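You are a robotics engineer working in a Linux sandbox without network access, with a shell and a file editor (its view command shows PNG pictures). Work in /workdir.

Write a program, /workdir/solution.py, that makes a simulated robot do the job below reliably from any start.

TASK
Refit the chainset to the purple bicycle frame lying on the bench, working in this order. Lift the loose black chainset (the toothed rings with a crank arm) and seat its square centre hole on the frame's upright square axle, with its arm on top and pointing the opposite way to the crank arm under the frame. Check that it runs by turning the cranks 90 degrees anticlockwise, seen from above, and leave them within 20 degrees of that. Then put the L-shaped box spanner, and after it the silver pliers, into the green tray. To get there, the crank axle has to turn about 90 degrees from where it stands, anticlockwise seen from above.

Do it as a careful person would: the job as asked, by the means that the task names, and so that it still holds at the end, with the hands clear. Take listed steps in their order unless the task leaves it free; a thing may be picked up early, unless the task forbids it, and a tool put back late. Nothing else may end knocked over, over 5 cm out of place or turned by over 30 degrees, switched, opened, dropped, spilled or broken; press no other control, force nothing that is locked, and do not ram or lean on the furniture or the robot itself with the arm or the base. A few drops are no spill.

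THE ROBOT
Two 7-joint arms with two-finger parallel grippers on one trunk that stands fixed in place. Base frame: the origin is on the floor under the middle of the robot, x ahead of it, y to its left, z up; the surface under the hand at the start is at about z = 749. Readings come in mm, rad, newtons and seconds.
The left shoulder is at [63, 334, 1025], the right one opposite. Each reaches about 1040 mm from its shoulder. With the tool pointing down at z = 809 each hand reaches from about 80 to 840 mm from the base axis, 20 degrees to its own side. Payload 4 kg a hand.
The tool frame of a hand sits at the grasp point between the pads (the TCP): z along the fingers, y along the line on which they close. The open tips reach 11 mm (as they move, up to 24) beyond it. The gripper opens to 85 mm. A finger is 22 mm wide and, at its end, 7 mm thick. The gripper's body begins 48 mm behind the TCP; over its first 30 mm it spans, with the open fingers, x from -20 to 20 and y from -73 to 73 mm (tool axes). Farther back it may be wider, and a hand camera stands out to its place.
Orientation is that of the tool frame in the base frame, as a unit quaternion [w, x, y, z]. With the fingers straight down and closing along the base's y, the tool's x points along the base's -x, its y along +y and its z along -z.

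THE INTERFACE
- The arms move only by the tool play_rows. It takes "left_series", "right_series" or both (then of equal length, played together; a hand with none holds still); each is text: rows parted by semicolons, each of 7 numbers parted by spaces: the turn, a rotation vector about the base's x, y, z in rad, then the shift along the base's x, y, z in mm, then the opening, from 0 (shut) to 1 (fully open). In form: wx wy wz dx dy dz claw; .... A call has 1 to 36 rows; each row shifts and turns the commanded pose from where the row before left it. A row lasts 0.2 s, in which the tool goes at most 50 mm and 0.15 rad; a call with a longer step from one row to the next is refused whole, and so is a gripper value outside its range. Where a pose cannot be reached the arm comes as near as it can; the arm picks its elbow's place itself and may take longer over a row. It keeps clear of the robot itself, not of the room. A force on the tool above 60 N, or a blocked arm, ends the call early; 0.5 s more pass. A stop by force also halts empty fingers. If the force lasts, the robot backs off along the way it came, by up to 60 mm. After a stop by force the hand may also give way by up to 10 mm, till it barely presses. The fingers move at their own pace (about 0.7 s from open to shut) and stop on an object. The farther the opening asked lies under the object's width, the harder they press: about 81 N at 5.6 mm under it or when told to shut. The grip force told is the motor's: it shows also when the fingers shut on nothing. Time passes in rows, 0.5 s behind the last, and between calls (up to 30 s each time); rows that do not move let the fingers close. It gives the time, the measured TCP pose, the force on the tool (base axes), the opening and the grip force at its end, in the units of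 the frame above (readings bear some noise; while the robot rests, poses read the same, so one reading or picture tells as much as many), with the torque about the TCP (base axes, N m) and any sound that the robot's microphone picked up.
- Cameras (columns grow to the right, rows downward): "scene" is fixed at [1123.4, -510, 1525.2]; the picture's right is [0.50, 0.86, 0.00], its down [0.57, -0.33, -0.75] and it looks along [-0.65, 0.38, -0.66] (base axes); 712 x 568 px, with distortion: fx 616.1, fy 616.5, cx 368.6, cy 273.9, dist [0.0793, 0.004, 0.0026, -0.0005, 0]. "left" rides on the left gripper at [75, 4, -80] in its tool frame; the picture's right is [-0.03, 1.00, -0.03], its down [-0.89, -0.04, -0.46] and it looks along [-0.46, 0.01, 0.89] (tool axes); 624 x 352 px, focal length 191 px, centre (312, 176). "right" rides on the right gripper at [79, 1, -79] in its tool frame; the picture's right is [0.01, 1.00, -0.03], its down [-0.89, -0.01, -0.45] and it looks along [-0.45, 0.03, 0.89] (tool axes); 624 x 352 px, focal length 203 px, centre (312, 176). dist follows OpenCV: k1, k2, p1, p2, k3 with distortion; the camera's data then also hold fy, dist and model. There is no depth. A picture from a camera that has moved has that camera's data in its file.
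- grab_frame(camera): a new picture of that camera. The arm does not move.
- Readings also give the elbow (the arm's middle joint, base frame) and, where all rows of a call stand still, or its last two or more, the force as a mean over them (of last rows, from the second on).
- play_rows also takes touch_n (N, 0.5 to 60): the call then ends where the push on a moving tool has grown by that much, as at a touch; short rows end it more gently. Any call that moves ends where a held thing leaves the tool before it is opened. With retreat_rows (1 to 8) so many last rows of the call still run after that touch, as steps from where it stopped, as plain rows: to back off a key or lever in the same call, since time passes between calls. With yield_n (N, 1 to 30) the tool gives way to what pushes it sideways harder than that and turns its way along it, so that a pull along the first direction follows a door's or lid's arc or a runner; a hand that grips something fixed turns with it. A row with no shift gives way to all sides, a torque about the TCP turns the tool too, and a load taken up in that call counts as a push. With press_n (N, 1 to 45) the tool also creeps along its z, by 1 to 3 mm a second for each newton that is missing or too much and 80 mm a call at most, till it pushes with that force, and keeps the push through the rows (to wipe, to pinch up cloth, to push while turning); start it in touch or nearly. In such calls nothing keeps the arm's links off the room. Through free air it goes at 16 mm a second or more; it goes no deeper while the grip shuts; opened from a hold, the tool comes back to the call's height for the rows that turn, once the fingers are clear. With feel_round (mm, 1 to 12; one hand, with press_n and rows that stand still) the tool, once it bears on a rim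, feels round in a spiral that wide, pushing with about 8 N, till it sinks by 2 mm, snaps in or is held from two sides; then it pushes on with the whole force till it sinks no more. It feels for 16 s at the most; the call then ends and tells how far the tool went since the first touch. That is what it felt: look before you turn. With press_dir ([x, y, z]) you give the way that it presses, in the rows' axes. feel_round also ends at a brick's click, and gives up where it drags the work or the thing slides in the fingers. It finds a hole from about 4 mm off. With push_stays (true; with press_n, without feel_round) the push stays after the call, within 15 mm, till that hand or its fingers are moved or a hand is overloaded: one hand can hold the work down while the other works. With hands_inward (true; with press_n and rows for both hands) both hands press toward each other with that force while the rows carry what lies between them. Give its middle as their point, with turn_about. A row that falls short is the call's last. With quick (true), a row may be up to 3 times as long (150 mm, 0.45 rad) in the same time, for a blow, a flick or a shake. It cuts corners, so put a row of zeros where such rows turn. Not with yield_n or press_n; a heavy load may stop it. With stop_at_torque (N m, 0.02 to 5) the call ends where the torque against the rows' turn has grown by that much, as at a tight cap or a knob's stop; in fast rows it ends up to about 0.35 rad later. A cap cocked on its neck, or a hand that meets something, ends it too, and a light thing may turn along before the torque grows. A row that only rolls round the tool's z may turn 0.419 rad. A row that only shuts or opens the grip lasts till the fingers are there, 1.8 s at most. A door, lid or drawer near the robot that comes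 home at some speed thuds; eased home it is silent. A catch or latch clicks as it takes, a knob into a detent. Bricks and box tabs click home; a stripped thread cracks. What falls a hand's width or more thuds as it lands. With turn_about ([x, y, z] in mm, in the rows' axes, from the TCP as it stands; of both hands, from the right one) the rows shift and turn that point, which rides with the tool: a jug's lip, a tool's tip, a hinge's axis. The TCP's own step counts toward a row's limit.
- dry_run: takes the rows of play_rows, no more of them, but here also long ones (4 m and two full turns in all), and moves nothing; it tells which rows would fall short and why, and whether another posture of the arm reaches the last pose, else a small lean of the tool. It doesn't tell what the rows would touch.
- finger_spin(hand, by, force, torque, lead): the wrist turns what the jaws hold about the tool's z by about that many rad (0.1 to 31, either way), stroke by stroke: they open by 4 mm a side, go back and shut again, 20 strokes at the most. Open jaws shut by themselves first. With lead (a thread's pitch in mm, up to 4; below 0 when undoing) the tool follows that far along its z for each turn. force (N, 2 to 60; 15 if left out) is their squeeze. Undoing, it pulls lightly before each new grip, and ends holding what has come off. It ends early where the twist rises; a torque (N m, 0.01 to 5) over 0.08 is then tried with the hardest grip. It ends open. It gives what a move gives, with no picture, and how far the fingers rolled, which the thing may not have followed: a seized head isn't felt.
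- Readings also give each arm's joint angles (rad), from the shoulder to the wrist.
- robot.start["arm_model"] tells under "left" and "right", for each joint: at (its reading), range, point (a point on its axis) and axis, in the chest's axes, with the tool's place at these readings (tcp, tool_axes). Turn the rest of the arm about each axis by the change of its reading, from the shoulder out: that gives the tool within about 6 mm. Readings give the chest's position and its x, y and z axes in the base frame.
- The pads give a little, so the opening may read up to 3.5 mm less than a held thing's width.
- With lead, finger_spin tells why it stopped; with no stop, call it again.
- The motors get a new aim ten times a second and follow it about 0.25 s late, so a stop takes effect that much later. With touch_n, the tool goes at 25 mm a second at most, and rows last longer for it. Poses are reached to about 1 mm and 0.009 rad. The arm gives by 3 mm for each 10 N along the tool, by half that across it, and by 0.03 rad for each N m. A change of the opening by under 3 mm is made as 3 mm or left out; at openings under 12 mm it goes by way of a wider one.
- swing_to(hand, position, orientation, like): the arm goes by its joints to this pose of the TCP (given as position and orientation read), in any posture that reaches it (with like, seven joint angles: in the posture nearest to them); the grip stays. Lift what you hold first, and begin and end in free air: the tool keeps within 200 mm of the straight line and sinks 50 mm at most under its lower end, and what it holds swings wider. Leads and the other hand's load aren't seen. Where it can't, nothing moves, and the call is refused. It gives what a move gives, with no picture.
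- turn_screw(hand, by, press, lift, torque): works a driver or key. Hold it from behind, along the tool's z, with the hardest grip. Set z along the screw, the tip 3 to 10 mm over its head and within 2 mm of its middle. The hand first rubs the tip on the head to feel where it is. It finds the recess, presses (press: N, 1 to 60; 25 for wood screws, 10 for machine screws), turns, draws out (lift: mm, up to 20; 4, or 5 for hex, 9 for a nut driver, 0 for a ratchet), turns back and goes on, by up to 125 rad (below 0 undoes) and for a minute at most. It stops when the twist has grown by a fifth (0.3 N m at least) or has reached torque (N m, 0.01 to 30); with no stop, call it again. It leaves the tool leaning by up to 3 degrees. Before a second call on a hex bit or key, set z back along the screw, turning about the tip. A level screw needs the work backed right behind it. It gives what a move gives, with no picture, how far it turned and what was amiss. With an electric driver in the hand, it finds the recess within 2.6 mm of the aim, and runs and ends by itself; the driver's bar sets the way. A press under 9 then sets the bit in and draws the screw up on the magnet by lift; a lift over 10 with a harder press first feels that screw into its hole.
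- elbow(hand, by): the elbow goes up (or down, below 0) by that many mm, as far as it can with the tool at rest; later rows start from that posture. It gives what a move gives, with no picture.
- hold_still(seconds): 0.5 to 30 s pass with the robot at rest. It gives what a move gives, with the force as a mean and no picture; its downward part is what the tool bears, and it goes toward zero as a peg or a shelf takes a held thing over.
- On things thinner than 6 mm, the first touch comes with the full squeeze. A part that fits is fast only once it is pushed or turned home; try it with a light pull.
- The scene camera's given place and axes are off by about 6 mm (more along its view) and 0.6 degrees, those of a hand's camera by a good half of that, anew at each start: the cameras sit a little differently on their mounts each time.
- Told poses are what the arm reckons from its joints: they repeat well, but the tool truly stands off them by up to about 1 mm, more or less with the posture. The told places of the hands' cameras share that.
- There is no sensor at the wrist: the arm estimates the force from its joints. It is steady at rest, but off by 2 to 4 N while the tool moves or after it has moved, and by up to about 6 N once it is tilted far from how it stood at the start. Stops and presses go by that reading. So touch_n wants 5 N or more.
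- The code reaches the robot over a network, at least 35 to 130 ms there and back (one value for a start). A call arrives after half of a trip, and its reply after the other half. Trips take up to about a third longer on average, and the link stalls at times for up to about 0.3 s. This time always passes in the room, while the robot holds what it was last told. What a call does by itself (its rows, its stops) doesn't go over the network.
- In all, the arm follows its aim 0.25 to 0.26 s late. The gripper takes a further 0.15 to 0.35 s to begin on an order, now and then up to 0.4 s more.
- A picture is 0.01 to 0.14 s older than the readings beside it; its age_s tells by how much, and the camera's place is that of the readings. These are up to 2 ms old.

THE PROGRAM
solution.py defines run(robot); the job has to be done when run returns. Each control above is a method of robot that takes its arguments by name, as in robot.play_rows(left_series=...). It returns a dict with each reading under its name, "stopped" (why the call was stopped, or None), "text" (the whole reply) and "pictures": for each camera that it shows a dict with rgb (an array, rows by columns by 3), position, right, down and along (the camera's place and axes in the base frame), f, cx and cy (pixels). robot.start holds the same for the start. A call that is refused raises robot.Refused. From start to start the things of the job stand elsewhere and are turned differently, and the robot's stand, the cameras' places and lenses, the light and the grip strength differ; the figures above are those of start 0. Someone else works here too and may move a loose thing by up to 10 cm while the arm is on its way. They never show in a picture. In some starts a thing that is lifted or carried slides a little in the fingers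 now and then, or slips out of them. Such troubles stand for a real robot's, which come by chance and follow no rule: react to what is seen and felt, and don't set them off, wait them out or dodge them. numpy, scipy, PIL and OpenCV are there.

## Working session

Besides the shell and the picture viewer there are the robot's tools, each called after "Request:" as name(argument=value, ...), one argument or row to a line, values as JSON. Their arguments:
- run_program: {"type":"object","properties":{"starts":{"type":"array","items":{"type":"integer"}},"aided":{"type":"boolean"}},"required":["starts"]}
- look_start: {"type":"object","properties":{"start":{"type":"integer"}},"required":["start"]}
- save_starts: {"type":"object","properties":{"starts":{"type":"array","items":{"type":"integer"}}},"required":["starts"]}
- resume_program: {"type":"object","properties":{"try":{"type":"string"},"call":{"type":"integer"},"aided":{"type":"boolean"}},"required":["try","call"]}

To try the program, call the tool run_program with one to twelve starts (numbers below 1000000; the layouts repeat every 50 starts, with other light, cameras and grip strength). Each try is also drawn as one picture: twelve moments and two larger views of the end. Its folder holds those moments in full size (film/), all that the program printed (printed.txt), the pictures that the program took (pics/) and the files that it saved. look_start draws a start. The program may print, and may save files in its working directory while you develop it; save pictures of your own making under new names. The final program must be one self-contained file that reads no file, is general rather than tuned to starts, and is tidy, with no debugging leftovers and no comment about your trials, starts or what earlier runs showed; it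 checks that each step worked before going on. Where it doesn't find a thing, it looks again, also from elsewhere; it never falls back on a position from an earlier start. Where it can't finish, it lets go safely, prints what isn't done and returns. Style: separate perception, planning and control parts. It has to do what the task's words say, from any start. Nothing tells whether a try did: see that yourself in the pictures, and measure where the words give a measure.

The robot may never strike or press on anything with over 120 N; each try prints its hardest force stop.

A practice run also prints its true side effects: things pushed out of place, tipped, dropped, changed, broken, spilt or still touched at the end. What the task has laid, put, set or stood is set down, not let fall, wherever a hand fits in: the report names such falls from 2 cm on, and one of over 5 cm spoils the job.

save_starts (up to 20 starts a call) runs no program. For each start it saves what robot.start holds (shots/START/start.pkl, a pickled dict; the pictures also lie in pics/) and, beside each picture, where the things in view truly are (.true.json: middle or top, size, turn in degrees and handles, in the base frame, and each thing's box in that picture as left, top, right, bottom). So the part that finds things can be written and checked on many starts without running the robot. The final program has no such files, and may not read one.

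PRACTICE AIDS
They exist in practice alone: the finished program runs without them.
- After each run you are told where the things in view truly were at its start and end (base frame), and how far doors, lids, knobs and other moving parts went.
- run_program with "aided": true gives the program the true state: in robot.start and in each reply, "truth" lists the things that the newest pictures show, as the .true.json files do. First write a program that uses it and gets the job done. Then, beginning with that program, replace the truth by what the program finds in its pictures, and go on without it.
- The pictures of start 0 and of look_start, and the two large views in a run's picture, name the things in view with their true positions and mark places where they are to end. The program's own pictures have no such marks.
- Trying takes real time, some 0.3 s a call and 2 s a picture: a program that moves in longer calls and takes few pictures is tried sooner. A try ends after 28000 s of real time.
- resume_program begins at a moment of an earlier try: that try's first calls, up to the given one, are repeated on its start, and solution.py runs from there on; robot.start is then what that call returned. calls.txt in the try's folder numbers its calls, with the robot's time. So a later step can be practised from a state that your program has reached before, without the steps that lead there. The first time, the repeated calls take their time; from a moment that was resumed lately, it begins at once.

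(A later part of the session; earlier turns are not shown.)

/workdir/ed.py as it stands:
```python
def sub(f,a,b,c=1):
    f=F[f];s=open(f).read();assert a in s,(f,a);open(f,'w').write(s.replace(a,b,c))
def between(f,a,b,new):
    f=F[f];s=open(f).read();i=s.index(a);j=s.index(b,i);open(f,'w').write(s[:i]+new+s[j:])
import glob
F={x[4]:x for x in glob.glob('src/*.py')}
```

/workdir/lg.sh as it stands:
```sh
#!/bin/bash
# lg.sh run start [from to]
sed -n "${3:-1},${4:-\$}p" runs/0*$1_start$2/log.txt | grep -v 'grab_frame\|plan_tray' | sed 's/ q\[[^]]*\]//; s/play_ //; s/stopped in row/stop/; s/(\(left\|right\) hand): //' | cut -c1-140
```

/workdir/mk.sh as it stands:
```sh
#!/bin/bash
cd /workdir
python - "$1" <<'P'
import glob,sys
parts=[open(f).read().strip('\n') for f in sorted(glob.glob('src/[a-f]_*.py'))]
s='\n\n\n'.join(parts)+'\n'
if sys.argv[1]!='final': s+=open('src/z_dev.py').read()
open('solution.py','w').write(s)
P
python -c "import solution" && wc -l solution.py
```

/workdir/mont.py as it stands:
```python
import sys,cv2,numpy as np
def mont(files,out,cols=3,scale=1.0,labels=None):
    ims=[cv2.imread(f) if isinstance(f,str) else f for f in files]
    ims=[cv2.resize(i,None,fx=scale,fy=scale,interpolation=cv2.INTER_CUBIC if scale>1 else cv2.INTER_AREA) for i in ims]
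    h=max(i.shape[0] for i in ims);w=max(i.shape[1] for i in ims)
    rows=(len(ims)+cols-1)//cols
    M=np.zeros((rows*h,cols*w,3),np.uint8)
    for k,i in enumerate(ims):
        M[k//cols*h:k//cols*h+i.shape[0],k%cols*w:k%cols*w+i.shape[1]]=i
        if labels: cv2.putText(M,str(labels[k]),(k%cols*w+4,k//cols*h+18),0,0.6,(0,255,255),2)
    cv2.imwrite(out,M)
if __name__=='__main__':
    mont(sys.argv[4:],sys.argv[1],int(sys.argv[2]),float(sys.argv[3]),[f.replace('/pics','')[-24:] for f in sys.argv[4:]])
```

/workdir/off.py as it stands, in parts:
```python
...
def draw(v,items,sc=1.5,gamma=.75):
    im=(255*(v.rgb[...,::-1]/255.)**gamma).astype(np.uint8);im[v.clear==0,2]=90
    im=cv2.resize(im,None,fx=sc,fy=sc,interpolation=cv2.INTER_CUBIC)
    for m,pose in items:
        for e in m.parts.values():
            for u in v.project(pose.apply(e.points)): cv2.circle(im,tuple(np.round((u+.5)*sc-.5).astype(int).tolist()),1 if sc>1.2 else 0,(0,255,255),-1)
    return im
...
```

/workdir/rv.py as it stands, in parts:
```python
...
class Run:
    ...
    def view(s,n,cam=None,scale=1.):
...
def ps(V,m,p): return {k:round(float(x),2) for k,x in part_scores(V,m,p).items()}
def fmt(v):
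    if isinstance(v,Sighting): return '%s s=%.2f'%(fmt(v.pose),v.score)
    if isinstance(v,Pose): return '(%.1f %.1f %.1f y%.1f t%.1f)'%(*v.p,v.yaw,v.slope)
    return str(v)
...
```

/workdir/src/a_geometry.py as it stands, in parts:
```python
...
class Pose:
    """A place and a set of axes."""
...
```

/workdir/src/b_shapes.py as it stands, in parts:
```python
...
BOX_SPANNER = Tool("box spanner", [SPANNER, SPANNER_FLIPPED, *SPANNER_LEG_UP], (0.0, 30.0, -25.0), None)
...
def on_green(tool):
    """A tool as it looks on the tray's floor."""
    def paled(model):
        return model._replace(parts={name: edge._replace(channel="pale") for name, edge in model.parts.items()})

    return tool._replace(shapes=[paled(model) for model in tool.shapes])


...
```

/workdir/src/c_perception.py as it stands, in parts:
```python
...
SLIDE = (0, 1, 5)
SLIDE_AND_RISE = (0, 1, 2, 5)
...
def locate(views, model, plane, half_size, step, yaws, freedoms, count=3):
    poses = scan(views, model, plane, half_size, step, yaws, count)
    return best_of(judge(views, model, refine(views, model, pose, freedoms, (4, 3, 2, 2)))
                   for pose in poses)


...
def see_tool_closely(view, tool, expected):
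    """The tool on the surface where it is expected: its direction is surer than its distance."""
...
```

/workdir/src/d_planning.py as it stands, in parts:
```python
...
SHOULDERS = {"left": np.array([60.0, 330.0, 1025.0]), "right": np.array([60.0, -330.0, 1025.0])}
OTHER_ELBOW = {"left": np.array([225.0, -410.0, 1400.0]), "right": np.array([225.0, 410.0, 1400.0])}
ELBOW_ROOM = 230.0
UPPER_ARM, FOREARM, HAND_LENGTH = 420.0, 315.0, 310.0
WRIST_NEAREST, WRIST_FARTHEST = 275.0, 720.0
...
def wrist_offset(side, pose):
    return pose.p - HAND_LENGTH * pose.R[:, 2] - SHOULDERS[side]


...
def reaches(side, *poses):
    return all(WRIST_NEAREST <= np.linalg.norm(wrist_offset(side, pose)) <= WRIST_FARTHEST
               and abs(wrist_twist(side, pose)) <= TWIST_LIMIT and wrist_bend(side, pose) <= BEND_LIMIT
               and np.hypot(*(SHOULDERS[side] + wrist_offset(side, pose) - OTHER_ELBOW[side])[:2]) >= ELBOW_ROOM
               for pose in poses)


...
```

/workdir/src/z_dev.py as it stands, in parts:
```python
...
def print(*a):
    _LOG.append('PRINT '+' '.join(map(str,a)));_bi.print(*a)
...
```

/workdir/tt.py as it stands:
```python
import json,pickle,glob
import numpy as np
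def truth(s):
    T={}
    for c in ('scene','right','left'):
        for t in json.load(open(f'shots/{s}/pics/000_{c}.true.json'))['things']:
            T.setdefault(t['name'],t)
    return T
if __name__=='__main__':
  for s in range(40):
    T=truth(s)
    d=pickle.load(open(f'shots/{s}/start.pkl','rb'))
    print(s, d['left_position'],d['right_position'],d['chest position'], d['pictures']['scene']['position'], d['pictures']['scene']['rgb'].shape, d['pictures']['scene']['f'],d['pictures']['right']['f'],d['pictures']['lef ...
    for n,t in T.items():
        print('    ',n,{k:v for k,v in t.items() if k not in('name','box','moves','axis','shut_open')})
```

View /workdir/runs/026_start135/film.png

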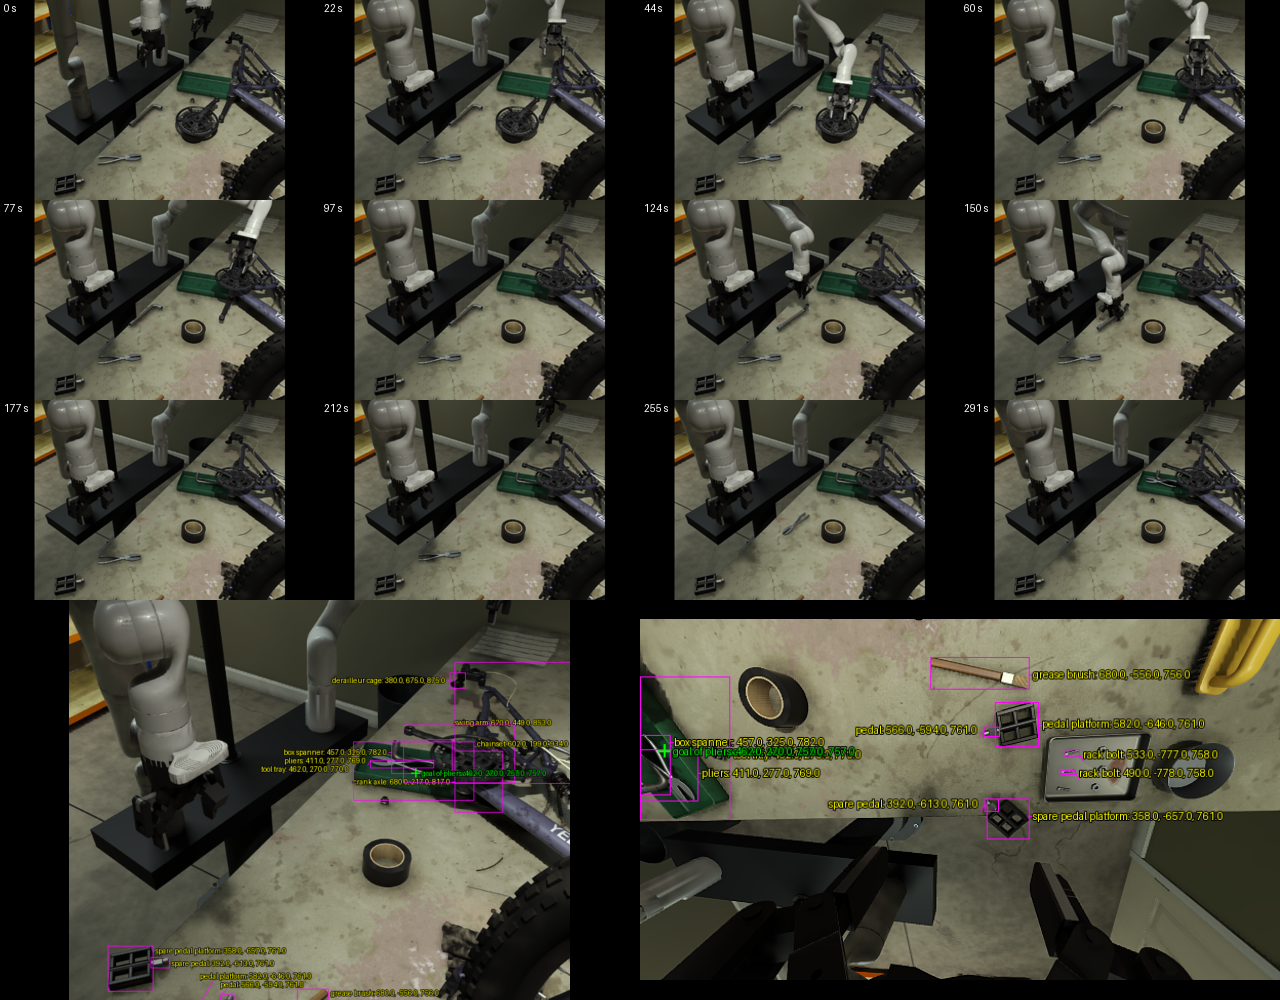

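```bash
cd /workdir && ./lg.sh 26 135 | tail -95 | cut -c1-150; ls runs/026_start135/pics | tail -4; python3 -c "
import cv2,glob,numpy as np
f=sorted(glob.glob('runs/026_start135/pics/*.png'))
ims=[cv2.imread(x) for x in f[-12:]]
cv2.imwrite('v/a.png',np.vstack([np.hstack(ims[i:i+3]) for i in range(0,12,3)]))"
```

```text
59 t111 l n2  (325.9 -143.0 823.9 y-87.6 t0.3) op85.2 F[1.5, -0.5, -0.9]  
60 t113 l n2  (326.0 -143.0 824.1 y-87.6 t0.3) op40.4 F[1.5, -0.5, -0.9]  
61 t117 l n30 {'touch_n': 6} (326.4 -142.4 772.1 y-87.4 t0.3) op40.4 F[-0.3, -0.5, 2.0] stop 17 the force on t 
62 t118 l n1  (326.5 -142.8 775.4 y-87.4 t0.3) op40.4 F[0.7, -0.1, 0.9]  
63 t119 l n2  (326.5 -142.8 775.4 y-87.4 t0.3) op19.2 F[0.7, -0.2, 0.9]  
64 t122 l n28  (387.1 -77.4 872.2 y-87.5 t0.3) op0.0 F[1.1, -2.4, 0.2] stop 9 the held thing  thud
PRINT Setback: the left arm stopped: stop 9 the held thing left the tool; the commanded pose is now the measured one
65 t123 l n2  (387.1 -77.3 872.0 y-87.4 t0.3) op0.0 F[1.2, -1.8, 0.3]  
66 t124 l n2  (387.1 -77.3 872.0 y-87.4 t0.3) op16.1 F[1.2, -1.8, 0.3]  
67 t126 l n4  (386.8 -77.0 962.1 y-87.4 t0.1) op16.1 F[0.1, -1.3, -0.7]  
68 t128 l n2  (386.9 -77.0 961.9 y-87.4 t0.3) op85.2 F[-0.1, -1.5, -0.8]  
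69 t129 r n2  (500.0 -560.1 1150.0 y0.1 t0.1) op85.2 F[0.4, 1.5, -0.9]  
70 t132 l n16  (468.4 334.0 1130.0 y0.1 t0.2) op85.2 F[2.0, -0.5, 0.3]  
    see_tray -> (468.9 275.0 752.9 y21.7 t0.0) s=0.98  0.2s
    see_tool -> (389.6 -137.1 752.9 y-94.5 t0.0) s=0.77  2.7s
73 t142 l n20  (389.2 -137.4 838.0 y-94.5 t0.2) op85.2 F[1.1, -0.4, -1.1]  
    see_tool_closely -> (388.1 -137.2 752.9 y-94.8 t0.0) s=0.81  0.6s
75 t144 l n2  (388.1 -136.8 823.5 y-94.9 t0.1) op85.2 F[2.1, -1.5, 1.1]  
76 t146 l n2  (388.1 -136.8 823.5 y-94.9 t0.1) op40.4 F[2.1, -1.5, 1.1]  
77 t150 l n30 {'touch_n': 6} (387.9 -136.8 772.3 y-94.9 t0.0) op40.4 F[0.0, -1.2, 2.3] stop 18 the force on t 
78 t151 l n1  (387.9 -137.9 775.7 y-94.9 t0.1) op40.4 F[0.9, -0.8, -0.1]  
79 t153 l n2  (388.1 -137.8 775.8 y-94.9 t0.1) op18.0 F[0.6, -0.4, -0.6]  
80 t159 l n25  (457.9 304.1 870.3 y21.6 t0.5) op18.0 F[-0.8, -0.9, -3.0]  
    see_tray_closely -> (468.5 276.0 752.9 y22.1 t0.0) s=0.59  0.1s
82 t160 l n3  (457.9 303.7 837.1 y22.1 t0.1) op18.0 F[1.1, -0.3, -0.8]  
83 t165 l n32 {'touch_n': 8} (456.6 303.7 780.0 y22.1 t0.2) op18.0 F[2.2, -0.8, 2.2] stop 20 the force on t 
84 t166 l n2  (456.6 303.7 780.1 y22.1 t0.2) op34.0 F[1.9, -0.9, 1.7]  
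85 t168 l n4  (456.6 303.5 869.9 y22.1 t0.4) op34.0 F[-0.9, -2.0, -0.6]  
86 t170 l n2  (456.6 303.5 869.8 y22.0 t0.4) op85.2 F[-0.9, -2.0, -0.6]  
    see_tool_closely -> (414.1 284.5 755.9 y21.5 t0.0) s=0.61  0.6s
PRINT Done: putting the box spanner into the tray
88 t173 l n10  (468.3 335.9 1130.3 y0.2 t0.3) op85.2 F[0.1, -1.4, 0.0]  
    see_tray -> (468.8 275.1 752.9 y21.7 t0.0) s=0.97  0.2s
    see_tool -> (461.6 -408.9 752.9 y43.5 t0.0) s=0.93  0.5s
91 t177 l n8  (499.7 560.7 1150.1 y-0.1 t0.3) op85.2 F[0.4, 0.5, 0.8]  
92 t178 l n1  (499.6 560.4 1150.2 y-0.1 t0.3) op85.2 F[0.4, 0.5, 0.9]  
93 t182 swing l n1  (499.6 560.2 1150.3 y0.0 t0.1) op85.2 F[-0.1, -0.3, -1.6]  
94 t185 r n14  (470.2 -92.3 1082.8 y0.1 t0.1) op85.2 F[0.4, 0.8, 0.0]  
    see_clutter -> [[ 180. -444.  756.    6.]  [ 180. -432.  0.0s
    plan_handover_place -> (420.0 -180.0 752.9 y-90.0 t0.0)  0.6s
96 t189 r n15  (447.2 -423.0 838.1 y43.5 t0.3) op85.2 F[0.0, 0.9, -0.2]  
    see_tool_closely -> (460.8 -405.2 752.9 y44.0 t0.0) s=0.95  0.1s
98 t190 r n2  (446.8 -418.7 823.0 y43.8 t0.3) op85.2 F[0.4, -0.3, 1.1]  
99 t192 r n2  (446.7 -418.7 823.1 y43.8 t0.3) op42.0 F[0.5, -0.4, 1.0]  
100 t196 r n30 {'touch_n': 6} (446.0 -419.0 771.9 y43.9 t0.3) op41.5 F[-0.2, 1.5, 1.4] stop 18 the force on  
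101 t197 r n1  (446.7 -419.5 775.1 y43.9 t0.1) op42.0 F[-0.4, 0.3, -1.2]  
102 t199 r n2  (446.4 -419.1 775.0 y43.9 t0.1) op22.8 F[-0.1, -0.3, -0.6]  
103 t200 r n23  (446.2 -418.2 840.7 y43.9 t0.0) op0.0 F[-0.4, 1.1, -0.5] stop 4 the held thing 
PRINT Setback: the right arm stopped: stop 4 the held thing left the tool; the commanded pose is now the measured one
104 t201 l n2  (500.1 559.9 1150.0 y0.0 t0.1) op85.2 F[-0.3, -0.5, -0.3]  
105 t202 r n2  (446.5 -418.4 840.8 y43.9 t0.1) op0.0 F[-0.6, 1.2, -0.4]  
106 t203 r n2  (446.6 -418.4 840.8 y43.9 t0.1) op16.1 F[-0.6, 1.1, -0.3]  
107 t205 r n4  (446.1 -418.1 930.9 y43.9 t0.1) op16.1 F[-0.3, 1.1, -0.6]  
108 t207 r n2  (446.1 -418.1 930.8 y43.9 t0.1) op84.8 F[-0.3, 1.1, -0.4]  
109 t210 r n12  (500.4 -559.4 1149.6 y-0.1 t0.4) op84.8 F[-0.1, 1.3, -0.2]  
110 t212 l n8  (469.2 334.7 1130.3 y-0.0 t0.2) op85.2 F[0.0, 0.6, 1.4]  
    see_tray -> (468.9 274.9 752.9 y22.0 t0.0) s=0.98  0.2s
    see_tool -> (448.9 -396.8 752.9 y45.6 t0.0) s=0.95  1.1s
113 t216 l n8  (499.4 560.6 1149.5 y-0.0 t0.2) op85.2 F[0.8, -3.6, 1.9]  
114 t220 r n14  (470.4 -92.0 1082.8 y0.0 t0.4) op84.8 F[-0.5, 1.4, 0.5]  
    see_clutter -> [[ 180. -444.  756.    6.]  [ 180. -432.  0.0s
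    plan_handover_place -> (420.0 -200.0 752.9 y-90.0 t0.0)  0.6s
116 t224 r n15  (435.2 -411.4 837.9 y45.4 t0.3) op84.8 F[-0.1, 0.2, 0.1]  
    see_tool_closely -> (448.6 -392.4 752.9 y46.2 t0.0) s=0.96  0.2s
118 t225 r n2  (435.0 -406.7 822.7 y46.4 t0.1) op84.8 F[0.0, 0.9, 0.0]  
119 t227 r n2  (435.1 -406.7 822.9 y46.4 t0.1) op42.0 F[0.0, 1.0, 0.1]  
120 t231 r n30 {'touch_n': 6} (435.1 -407.1 771.9 y46.4 t0.1) op42.0 F[0.0, 0.6, 1.6] stop 18 the force on  
121 t232 r n1  (434.8 -406.9 775.2 y46.4 t0.1) op42.0 F[-0.1, 0.5, 0.0]  
122 t233 r n2  (434.9 -406.9 775.2 y46.0 t0.2) op22.3 F[0.7, 0.1, -0.4]  
123 t239 r n23  (420.8 -181.2 868.9 y-90.0 t0.3) op22.3 F[0.4, -0.2, -2.3]  
124 t240 r n3  (418.7 -179.8 832.1 y-89.8 t0.3) op22.3 F[-0.8, 0.2, -1.8]  
125 t244 r n31 {'touch_n': 8} (419.8 -179.7 775.3 y-90.2 t0.3) op22.3 F[0.6, -0.5, -1.8] stop 20 the force on  
126 t246 r n2  (419.9 -179.7 775.4 y-90.2 t0.3) op38.9 F[-0.1, -0.7, 0.3]  
127 t247 r n4  (419.9 -180.2 865.4 y-90.2 t0.3) op38.9 F[0.1, 0.3, 0.2]  
128 t249 r n2  (419.8 -180.1 865.4 y-90.2 t0.3) op85.2 F[0.0, 0.4, 0.3]  
    see_tool_closely -> (421.3 -199.3 752.9 y-89.6 t0.0) s=0.94  0.2s
130 t254 r n20  (499.8 -560.8 1150.0 y-0.3 t0.1) op85.2 F[-0.1, 0.0, -0.8]  
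131 t260 l n25  (420.9 -178.0 837.9 y-89.4 t0.1) op85.2 F[0.5, -2.0, 1.4]  
    see_tool_closely -> (419.7 -196.4 752.9 y-90.5 t0.0) s=0.92  0.1s
133 t262 l n2  (419.8 -176.9 823.8 y-90.4 t0.2) op85.2 F[1.1, 0.7, 1.3]  
134 t263 l n2  (419.9 -176.9 824.1 y-90.8 t0.2) op42.4 F[1.4, 0.9, 0.2]  
135 t267 l n30 {'touch_n': 6} (420.5 -175.6 772.0 y-90.4 t0.3) op42.4 F[-0.3, 1.3, 2.2] stop 18 the force on t 
136 t268 l n1  (420.5 -176.0 775.3 y-90.4 t0.3) op42.4 F[-0.2, 0.6, 0.1]  
137 t270 l n2  (420.2 -176.0 775.1 y-90.4 t0.3) op16.8 F[0.7, 0.7, 0.2]  
138 t275 l n23  (398.0 278.9 871.5 y-157.7 t0.3) op16.8 F[1.6, -1.6, -1.5]  
    see_tray_closely -> (468.5 275.7 752.9 y24.1 t0.0) s=0.57  0.1s
140 t277 l n3  (397.1 276.3 836.5 y-156.2 t0.1) op16.8 F[1.1, -0.6, -2.0]  
141 t279 l n32 {'touch_n': 8} (399.1 276.6 804.6 y-155.9 t0.2) op16.8 F[1.7, -0.8, -1.3] stop 10 the force on t 
142 t280 l n25 {'touch_n': 12} (398.7 277.1 803.8 y-156.0 t0.1) op16.8 F[1.4, -0.8, -2.5] stop 3 the force on th 
143 t282 l n2  (398.9 277.1 803.9 y-156.0 t0.1) op32.4 F[2.6, -0.7, 0.0]  
144 t283 l n4  (398.3 277.0 894.5 y-156.0 t0.1) op32.4 F[1.2, 0.1, -1.7]  
145 t285 l n2  (398.3 276.8 894.4 y-156.0 t0.1) op85.2 F[1.2, 0.1, -1.7]  
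    see_tool_closely -> (383.5 262.2 755.9 y-159.6 t0.0) s=0.95  0.1s
PRINT Done: putting the pliers into the tray
147 t291 l n27  (500.2 561.5 1150.0 y0.3 t0.3) op85.2 F[-0.1, -1.6, 0.5]  
170_left.json
170_left.png
178_left.json
178_left.png
```

View /workdir/v/a.png

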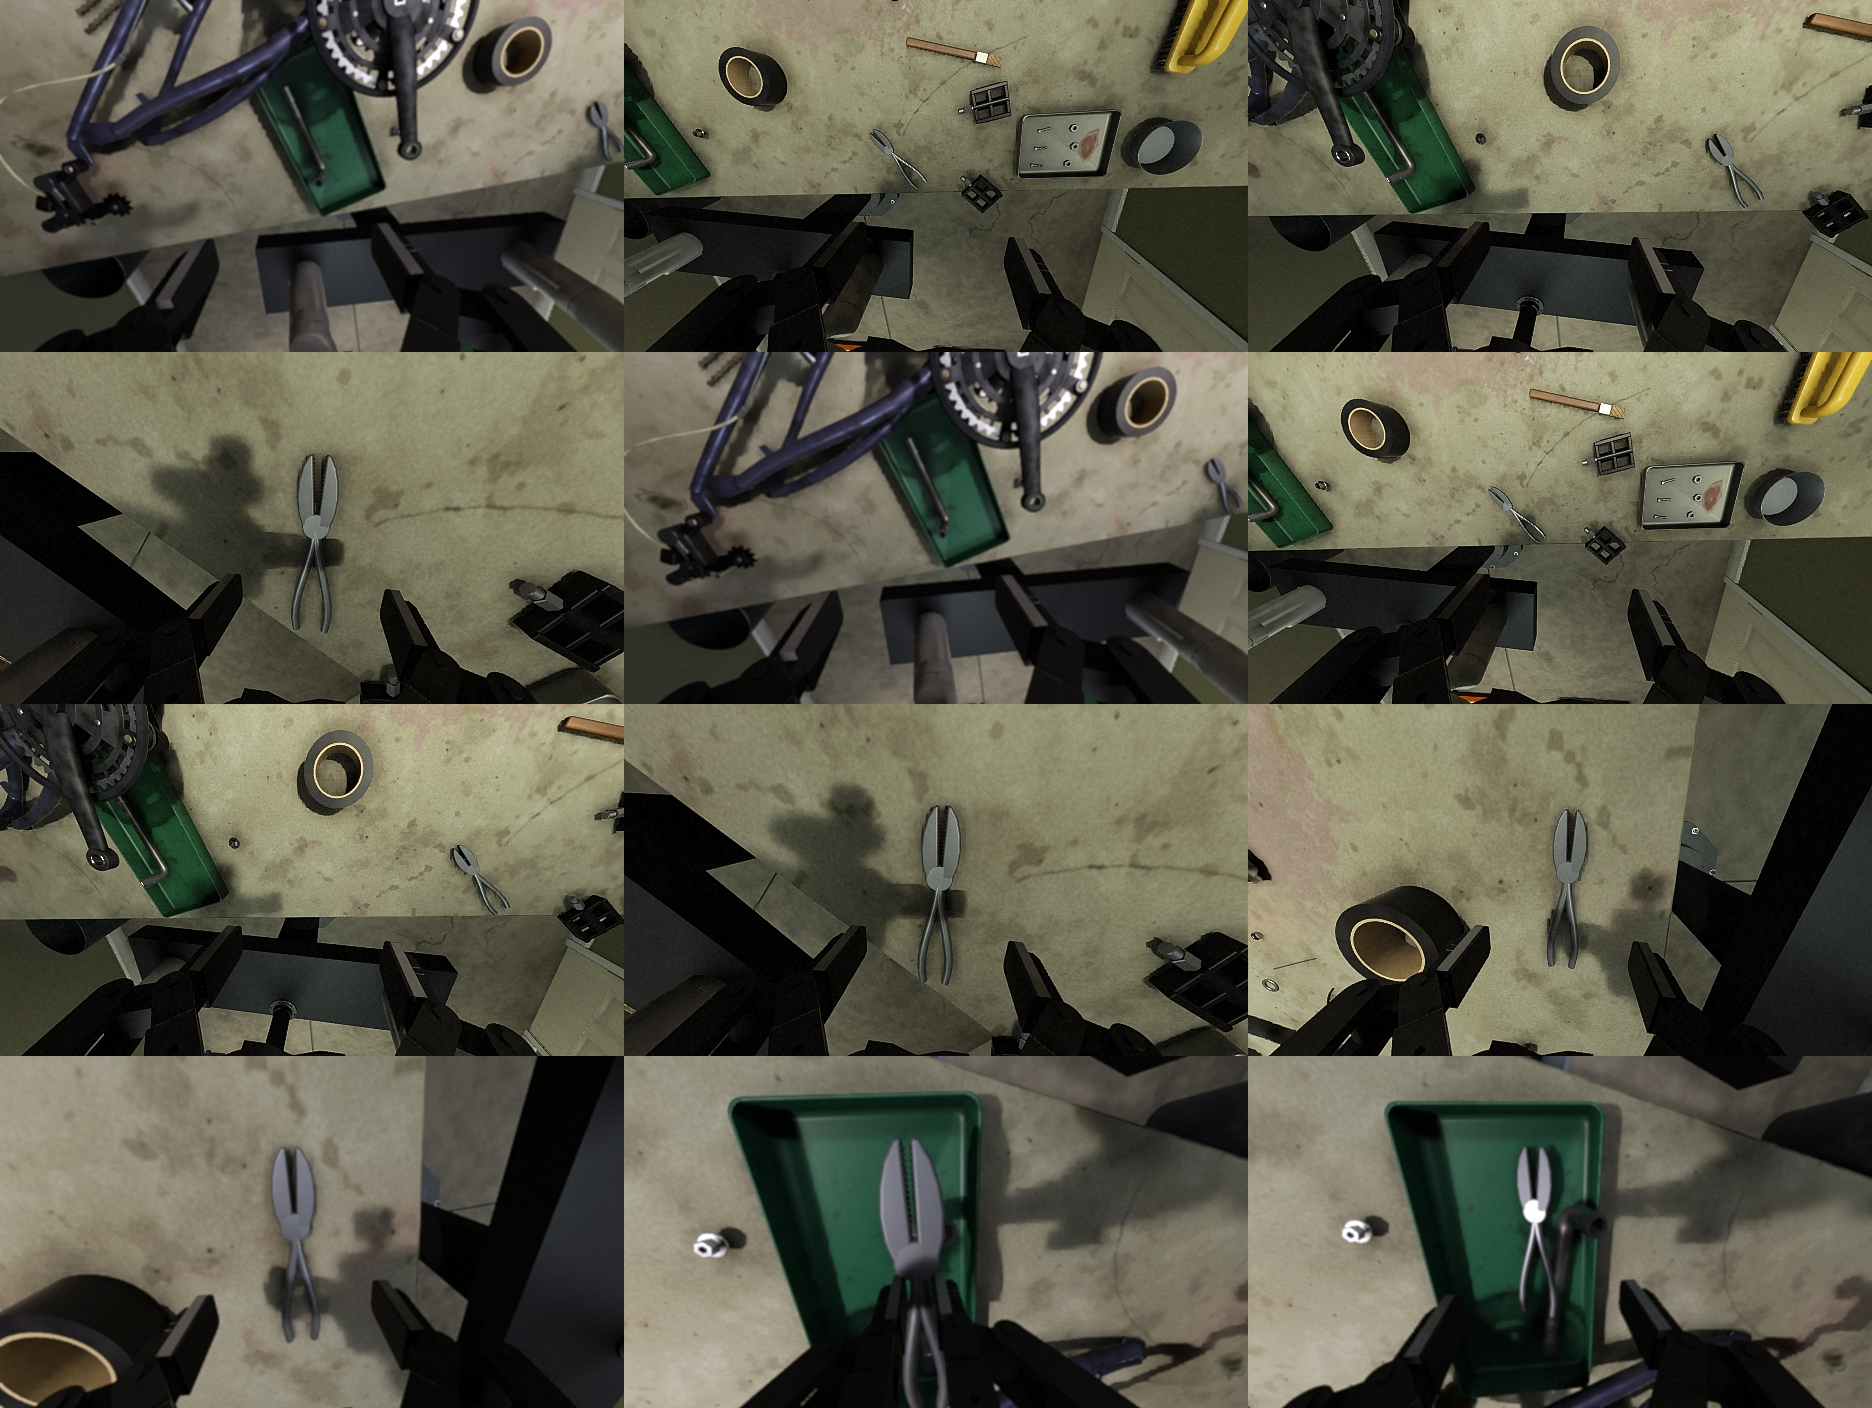

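```bash
cd /workdir && python3 - <<'E'
from ed import *
sub('d','''OTHER_ELBOW = {"left": np.array([225.0, -410.0, 1400.0]), "right": np.array([225.0, 410.0, 1400.0])}
ELBOW_ROOM = 230.0
''','')
sub('d','''               and np.hypot(*(SHOULDERS[side] + wrist_offset(side, pose) - OTHER_ELBOW[side])[:2]) >= ELBOW_ROOM
''','')
E
./mk.sh; cat off.py | head -50; cat slips.py; python3 slips.py 13 | tail -60
```

```text
1629 solution.py
import sys,time,pickle,glob
src=''.join(open(f).read() for f in sorted(glob.glob('/workdir/src/[a-f]_*.py')))
exec(src)
from tt import truth
from mont import mont
np.set_printoptions(precision=1,suppress=True,linewidth=180)
def qR(q): return Rotation.from_quat([q[1],q[2],q[3],q[0]]).as_matrix()
def mkview(p,read,cam,scale=1.):
    v=View(p,scale=scale);v.rgb=cv2.resize(p['rgb'],None,fx=scale,fy=scale,interpolation=cv2.INTER_AREA)
    if cam!='scene':
        T=Pose(read[cam+'_position'],qR(read[cam+'_orientation']))
        v.hide([T.apply(b) for b in gripper_blocks(read[cam+'_opening'])])
    return v
def startviews(s):
    d=pickle.load(open(f'shots/{s}/start.pkl','rb'))
    return {c:mkview(p,d,c) for c,p in d['pictures'].items()}
def draw(v,items,sc=1.5,gamma=.75):
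    im=(255*(v.rgb[...,::-1]/255.)**gamma).astype(np.uint8);im[v.clear==0,2]=90
    im=cv2.resize(im,None,fx=sc,fy=sc,interpolation=cv2.INTER_CUBIC)
    for m,pose in items:
        for e in m.parts.values():
            for u in v.project(pose.apply(e.points)): cv2.circle(im,tuple(np.round((u+.5)*sc-.5).astype(int).tolist()),1 if sc>1.2 else 0,(0,255,255),-1)
    return im
PLIERS=SILVER_PLIERS.shapes[0]
import glob,re,sys
for d in sorted(glob.glob('runs/0*')):
    try: L=open(d+'/log.txt').read().split('\n')
    except: continue
    if len(sys.argv)>1 and int(d[5:8])<int(sys.argv[1]): continue
    kind='C';g=None;n=0
    for i,l in enumerate(L):
        if 'Done: turning' in l: kind='S'
        if 'Done: putting the box' in l: kind='P'
        m=re.match(r'(\d+) t(\d+) play_ (.) n(\d+) .*?\((\S+) (\S+) (\S+) y(\S+) t(\S+)\) op(\S+)',l)
        if m and m.group(4)=='2' and 6<float(m.group(10))<39 and ' n1 ' in L[i-1]: g=m
        if 'held thing' in l and m and g:
            f=lambda m:[float(x) for x in m.groups()[4:8]]
            a,b=f(g),f(m)
            nxt=next((x for x in L[i:] if re.search(r'see_(tool|tool_in_tray|chainset) -> \(',x)),'')
            print(d[5:],kind,'call',m.group(1),'+%d'%(int(m.group(1))-int(g.group(1))),'dt',int(m.group(2))-int(g.group(2)),re.search(r'row \d+',l).group(0),'from',a[:2],'d',[round(y-x) for x,y in zip(a,b)],nxt.strip()[:62])
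013_start2 P call 83 +1 dt 1 row 4 from [458.4, -433.7] d [0, 2, 88, 0] see_tool -> (465.1 -413.1 756.6 y78.1 t0.0) s=0.96  2.6s
013_start2 P call 99 +1 dt 1 row 5 from [461.1, -432.0] d [7, 28, 89, 5] see_tool -> (468.3 -409.8 756.6 y75.9 t0.0) s=0.96  2.5s
013_start2 P call 115 +1 dt 2 row 7 from [463.7, -428.9] d [20, 60, 89, -25] see_tool -> (510.2 -387.7 756.6 y52.1 t0.0) s=0.96  2.7s
013_start29 P call 113 +1 dt 1 row 4 from [521.8, -33.7] d [0, 0, 89, 0] see_tool -> (535.6 -8.2 758.0 y7.3 t0.0) s=0.76  2.6s
013_start4 S call 66 +1 dt 2 row 4 from [366.1, -232.7] d [0, 1, 88, 0] see_tool -> (370.2 -231.0 756.2 y-101.6 t0.0) s=0.82  0.8s
013_start4 S call 80 +1 dt 2 row 4 from [369.3, -234.0] d [0, 0, 77, 0] see_tool -> (370.0 -232.2 756.2 y-106.5 t0.0) s=0.77  0.9s
013_start5 P call 99 +1 dt 1 row 4 from [599.9, -31.8] d [-1, 2, 100, 0] see_tool -> (614.3 -7.8 742.6 y7.5 t0.0) s=0.94  2.7s
015_start15 P call 96 +1 dt 2 row 5 from [517.3, -15.6] d [-8, 4, 94, 0] see_tool -> (531.3 -40.6 747.3 y-56.0 t0.0) s=0.94  3.1s
015_start7 C call 24 +1 dt 2 row 5 from [654.1, -147.5] d [0, -1, 88, 0] see_chainset -> (654.2 -154.6 838.1 y72.3 t0.8) s=0.92  1.4s
015_start8 P call 81 +1 dt 2 row 5 from [571.1, -382.4] d [-1, 6, 90, -3] see_tool -> (563.8 -401.2 743.0 y-107.7 t0.0) s=0.95  3.1s
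016_start19 C call 32 +9 dt 11 row 5 from [645.5, -81.9] d [34, 298, 133, -8] see_chainset -> (681.6 213.1 941.3 y92.7 t1.9) s=0.68  14.5s
016_start19 P call 114 +1 dt 2 row 7 from [483.8, -104.2] d [-30, 73, 93, 14] see_tool -> (446.4 -65.0 744.3 y-105.8 t0.0) s=0.91  3.1s
016_start20 P call 84 +2 dt 5 row 3 from [467.5, -530.1] d [-8, 310, 55, 5] see_tool -> (528.6 -192.7 758.0 y101.9 t0.0) s=0.94  2.9s
016_start23 P call 120 +1 dt 2 row 9 from [350.4, -516.7] d [-1, 0, 245, 0] see_tool -> (369.1 -500.5 739.7 y-5.4 t0.0) s=0.87  3.0s
017_start20 C call 18 +1 dt 2 row 6 from [457.2, -250.3] d [18, 23, 89, 12] see_tool -> (494.5 -214.2 757.3 y98.0 t0.0) s=0.94  1.9s
017_start20 C call 51 +1 dt 1 row 4 from [401.6, -242.2] d [1, 0, 91, 0] see_tool -> (402.9 -223.5 757.3 y88.0 t0.0) s=0.92  7.8s
018_start26 P call 84 +2 dt 5 row 3 from [440.3, -521.3] d [20, 321, 54, -97] see_tool -> (459.4 -183.5 752.9 y85.3 t0.0) s=0.91  6.6s
018_start33 P call 81 +1 dt 3 row 11 from [446.4, -221.6] d [-42, 169, 96, -43] see_tool -> (365.3 -53.1 757.4 y61.5 t0.0) s=0.88  6.9s
018_start33 P call 97 +1 dt 1 row 5 from [348.7, -66.1] d [1, 2, 94, 0] see_tool -> (356.7 -57.7 757.4 y57.7 t0.0) s=0.85  6.8s
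018_start35 C call 24 +1 dt 4 row 21 from [600.5, -67.0] d [40, 279, 172, 10] see_chainset -> (708.6 4.7 776.4 y137.0 t4.1) s=0.55  13.5s
019_start19 C call 25 +1 dt 2 row 5 from [419.8, -350.9] d [0, 24, 50, 0] see_tool -> (471.7 -410.8 745.0 y-109.5 t0.0) s=0.88  6.7s
019_start19 C call 40 +1 dt 1 row 5 from [470.8, -411.1] d [-13, 20, 48, 0] see_tool -> (463.0 -406.9 745.0 y-112.0 t0.0) s=0.89  6.9s
019_start20 C call 77 +1 dt 1 row 4 from [473.2, -525.5] d [-2, 11, 50, 0] see_tool -> (474.3 -504.2 757.0 y91.5 t0.0) s=0.94  2.1s
019_start20 C call 107 +1 dt 1 row 4 from [524.8, -488.9] d [-12, 4, 49, 0] see_tool -> (521.4 -466.3 757.0 y86.2 t0.0) s=0.94  2.1s
019_start20 C call 147 +1 dt 1 row 5 from [469.4, -503.5] d [0, 25, 48, 0] see_tool -> (451.8 -504.1 757.0 y91.4 t0.0) s=0.94  2.0s
020_start19 C call 13 +1 dt 2 row 6 from [383.5, -389.2] d [-2, 35, 47, 0] see_tool -> (452.4 -383.8 745.0 y-109.0 t0.0) s=0.91  7.1s
020_start19 C call 28 +1 dt 2 row 5 from [444.0, -406.1] d [-12, 18, 47, 0] see_tool -> (477.6 -389.7 745.0 y-105.2 t0.0) s=0.91  7.2s
020_start19 C call 55 +1 dt 1 row 6 from [387.4, -381.4] d [0, 50, 48, 0] see_tool -> (417.7 -368.9 745.0 y-119.2 t0.0) s=0.88  6.5s
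020_start2 C call 26 +1 dt 2 row 7 from [470.4, -395.2] d [-5, 61, 47, 0] see_tool -> (456.3 -384.2 758.0 y72.7 t0.0) s=0.96  2.1s
020_start2 C call 53 +1 dt 2 row 8 from [469.4, -391.7] d [-3, 49, 47, 0] see_tool -> (475.9 -369.3 758.0 y56.7 t0.0) s=0.96  0.5s
020_start2 C call 152 +1 dt 2 row 5 from [470.0, -393.4] d [-2, 24, 48, 0] see_tool -> (404.9 -379.7 758.0 y50.3 t0.0) s=0.94  2.0s
020_start20 C call 79 +1 dt 1 row 6 from [474.4, -484.9] d [-1, 31, 48, 0] see_tool -> (466.7 -503.2 757.0 y109.6 t0.0) s=0.95  1.9s
020_start20 C call 106 +1 dt 1 row 5 from [471.4, -483.6] d [-1, 21, 47, 0] see_tool -> (473.0 -502.4 757.0 y108.1 t0.0) s=0.94  1.9s
020_start33 C call 65 +1 dt 1 row 6 from [451.5, -170.9] d [-1, 41, 47, 0] see_tool -> (423.0 -218.5 756.0 y109.5 t0.0) s=0.93  1.9s
020_start33 C call 92 +1 dt 1 row 4 from [449.4, -175.6] d [0, 16, 50, 0] see_tool -> (465.0 -202.8 756.0 y113.2 t0.0) s=0.91  6.5s
020_start33 C call 119 +1 dt 2 row 7 from [452.5, -170.7] d [-2, 57, 47, 0] see_tool -> (470.3 -163.5 756.0 y99.0 t0.0) s=0.87  7.1s
020_start33 C call 149 +1 dt 2 row 5 from [455.8, -195.4] d [-2, 34, 49, 0] see_tool -> (434.7 -235.7 756.0 y116.5 t0.0) s=0.94  2.0s
020_start33 C call 200 +1 dt 1 row 5 from [451.8, -173.8] d [-1, 19, 49, 0] see_tool -> (463.1 -194.1 756.0 y112.3 t0.0) s=0.92  6.9s
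023_start50 S call 65 +1 dt 2 row 7 from [337.9, -207.1] d [1, 56, 91, 22] see_tool -> (701.3 418.2 747.4 y140.8 t0.0) s=0.68  1.0s
023_start56 C call 25 +1 dt 2 row 6 from [627.1, -182.6] d [0, 0, 86, 0] see_chainset -> (629.6 -180.7 838.7 y75.3 t0.9) s=0.94  1.4s
023_start66 S call 90 +1 dt 1 row 4 from [454.0, 174.6] d [-4, -6, 88, -1] see_tool -> (456.8 174.1 756.7 y153.1 t0.0) s=0.90  1.0s
024_start52 C call 25 +1 dt 1 row 6 from [647.6, -281.9] d [0, 0, 85, 0] see_chainset -> (632.9 -197.7 798.8 y94.7 t15.6) s=0.84  3.3s
024_start52 C call 51 +1 dt 2 row 5 from [627.1, -199.7] d [0, 0, 72, 0] see_chainset -> (638.6 -201.2 799.0 y95.2 t16.8) s=0.81  3.5s
024_start52 P call 230 +1 dt 1 row 4 from [465.1, -85.8] d [0, 0, 65, 0] see_tool -> (449.0 -85.1 757.2 y169.1 t0.0) s=0.92  2.0s
024_start52 P call 246 +1 dt 4 row 14 from [464.9, -85.5] d [-16, 216, 94, -45] see_tool -> (442.1 97.0 757.2 y132.2 t0.0) s=0.93  2.0s
024_start66 S call 104 +1 dt 1 row 4 from [441.7, 102.8] d [-1, 0, 69, 0] see_tool -> (439.5 109.0 756.4 y159.3 t0.0) s=0.75  1.0s
026_start101 P call 102 +1 dt 1 row 4 from [447.6, -105.3] d [0, 1, 70, 0] see_tool -> (439.3 -135.6 757.8 y-118.4 t0.0) s=0.95  2.1s
026_start103 S call 67 +1 dt 3 row 9 from [389.6, -213.4] d [60, 77, 91, 0] see_tool -> (468.5 -213.5 742.2 y-108.5 t0.0) s=0.87  2.4s
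026_start110 C call 27 +1 dt 2 row 6 from [604.4, -224.4] d [0, 0, 93, 0] see_chainset -> (596.5 -219.6 833.6 y82.5 t0.5) s=0.96  1.5s
026_start110 P call 177 +2 dt 5 row 3 from [490.2, -507.8] d [-90, 248, 57, 66] see_tool -> (410.5 -287.6 752.2 y-88.3 t0.0) s=0.87  7.4s
026_start110 P call 194 +1 dt 4 row 12 from [405.7, -263.7] d [-43, 185, 96, 41] see_tool -> (369.4 -120.0 752.2 y-8.5 t0.0) s=0.77  7.3s
026_start135 S call 64 +1 dt 3 row 9 from [326.5, -142.8] d [61, 65, 97, 0] see_tool -> (389.6 -137.1 752.9 y-94.5 t0.0) s=0.77  2.7s
026_start135 P call 103 +1 dt 1 row 4 from [446.4, -419.1] d [0, 1, 66, 0] see_tool -> (448.9 -396.8 752.9 y45.6 t0.0) s=0.95  1.1s
```

```bash
cd /workdir && cat > t1.py <<'E'
from rv import *
r=Run(26,135);v=r.view(87,scale=.5)
args=pickle.load(open(r.dir+'/args.pkl','rb'))
a=[x for x in args if x[0]==87][0];ex=Pose(*a[2][2]);print(fmt(ex))
T=on_green(BOX_SPANNER)
for i,m in enumerate(T.shapes):
    for fr in (SLIDE,SLIDE_AND_RISE):
        s=locate([v],m,ex,(110,110),2,range(-45,46,3),fr,2);s2=locate([v],m,ex,(20,20),2,range(-12,13,3),fr,1)
        print(i,fmt(s),ps([v],m,s.pose),'|',fmt(s2),ps([v],m,s2.pose))
s=see_tool_closely(v,T,ex)
cv2.imwrite('v/a.png',draw(r.view(87),[(s.shape,s.pose)],2))
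E
python3 t1.py
```

```text
(457.2 303.8 755.9 y22.1 t0.0)
0 (433.1 292.8 755.9 y24.0 t0.0) s=0.38 {'shaft': 0.97, 'socket': 0.7, 'bend': 0.5, 'leg': 0.11} | (460.2 304.1 755.9 y23.8 t0.0) s=0.37 {'shaft': 0.97, 'socket': 0.57, 'bend': 0.44, 'leg': 0.14}
0 (460.7 304.3 752.3 y23.9 t0.0) s=0.53 {'shaft': 0.97, 'socket': 0.57, 'bend': 0.57, 'leg': 0.39} | (460.7 304.3 752.3 y23.9 t0.0) s=0.53 {'shaft': 0.97, 'socket': 0.57, 'bend': 0.57, 'leg': 0.39}
1 (417.8 286.0 755.9 y21.8 t0.0) s=0.55 {'shaft': 0.91, 'socket': 0.45, 'bend': 0.58, 'leg': 0.56} | (455.1 302.1 755.9 y23.5 t0.0) s=0.32 {'shaft': 0.97, 'socket': 0.77, 'bend': 0.38, 'leg': 0.01}
1 (408.5 282.3 746.2 y21.5 t0.0) s=0.61 {'shaft': 0.91, 'socket': 0.57, 'bend': 0.58, 'leg': 0.55} | (455.3 302.3 754.8 y23.5 t0.0) s=0.33 {'shaft': 0.97, 'socket': 0.78, 'bend': 0.38, 'leg': 0.02}
2 (454.6 303.6 755.9 y21.9 t0.0) s=0.57 {'shaft': 0.97, 'socket': 0.89, 'leg': 0.86, 'mouth': 0.39} | (454.6 303.6 755.9 y21.9 t0.0) s=0.57 {'shaft': 0.97, 'socket': 0.89, 'leg': 0.86, 'mouth': 0.39}
2 (455.3 302.9 753.9 y23.1 t0.0) s=0.48 {'shaft': 0.97, 'socket': 0.81, 'leg': 0.75, 'mouth': 0.26} | (455.3 302.9 753.9 y23.1 t0.0) s=0.48 {'shaft': 0.97, 'socket': 0.81, 'leg': 0.75, 'mouth': 0.26}
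3 (442.7 297.0 755.9 y23.8 t0.0) s=0.31 {'shaft': 0.97, 'socket': 0.69, 'leg': 0.35, 'mouth': 0.06} | (442.7 297.0 755.9 y23.8 t0.0) s=0.31 {'shaft': 0.97, 'socket': 0.69, 'leg': 0.35, 'mouth': 0.06}
3 (440.3 296.0 753.3 y23.7 t0.0) s=0.31 {'shaft': 0.97, 'socket': 0.77, 'leg': 0.34, 'mouth': 0.05} | (440.3 296.0 753.3 y23.7 t0.0) s=0.31 {'shaft': 0.97, 'socket': 0.77, 'leg': 0.34, 'mouth': 0.05}
```

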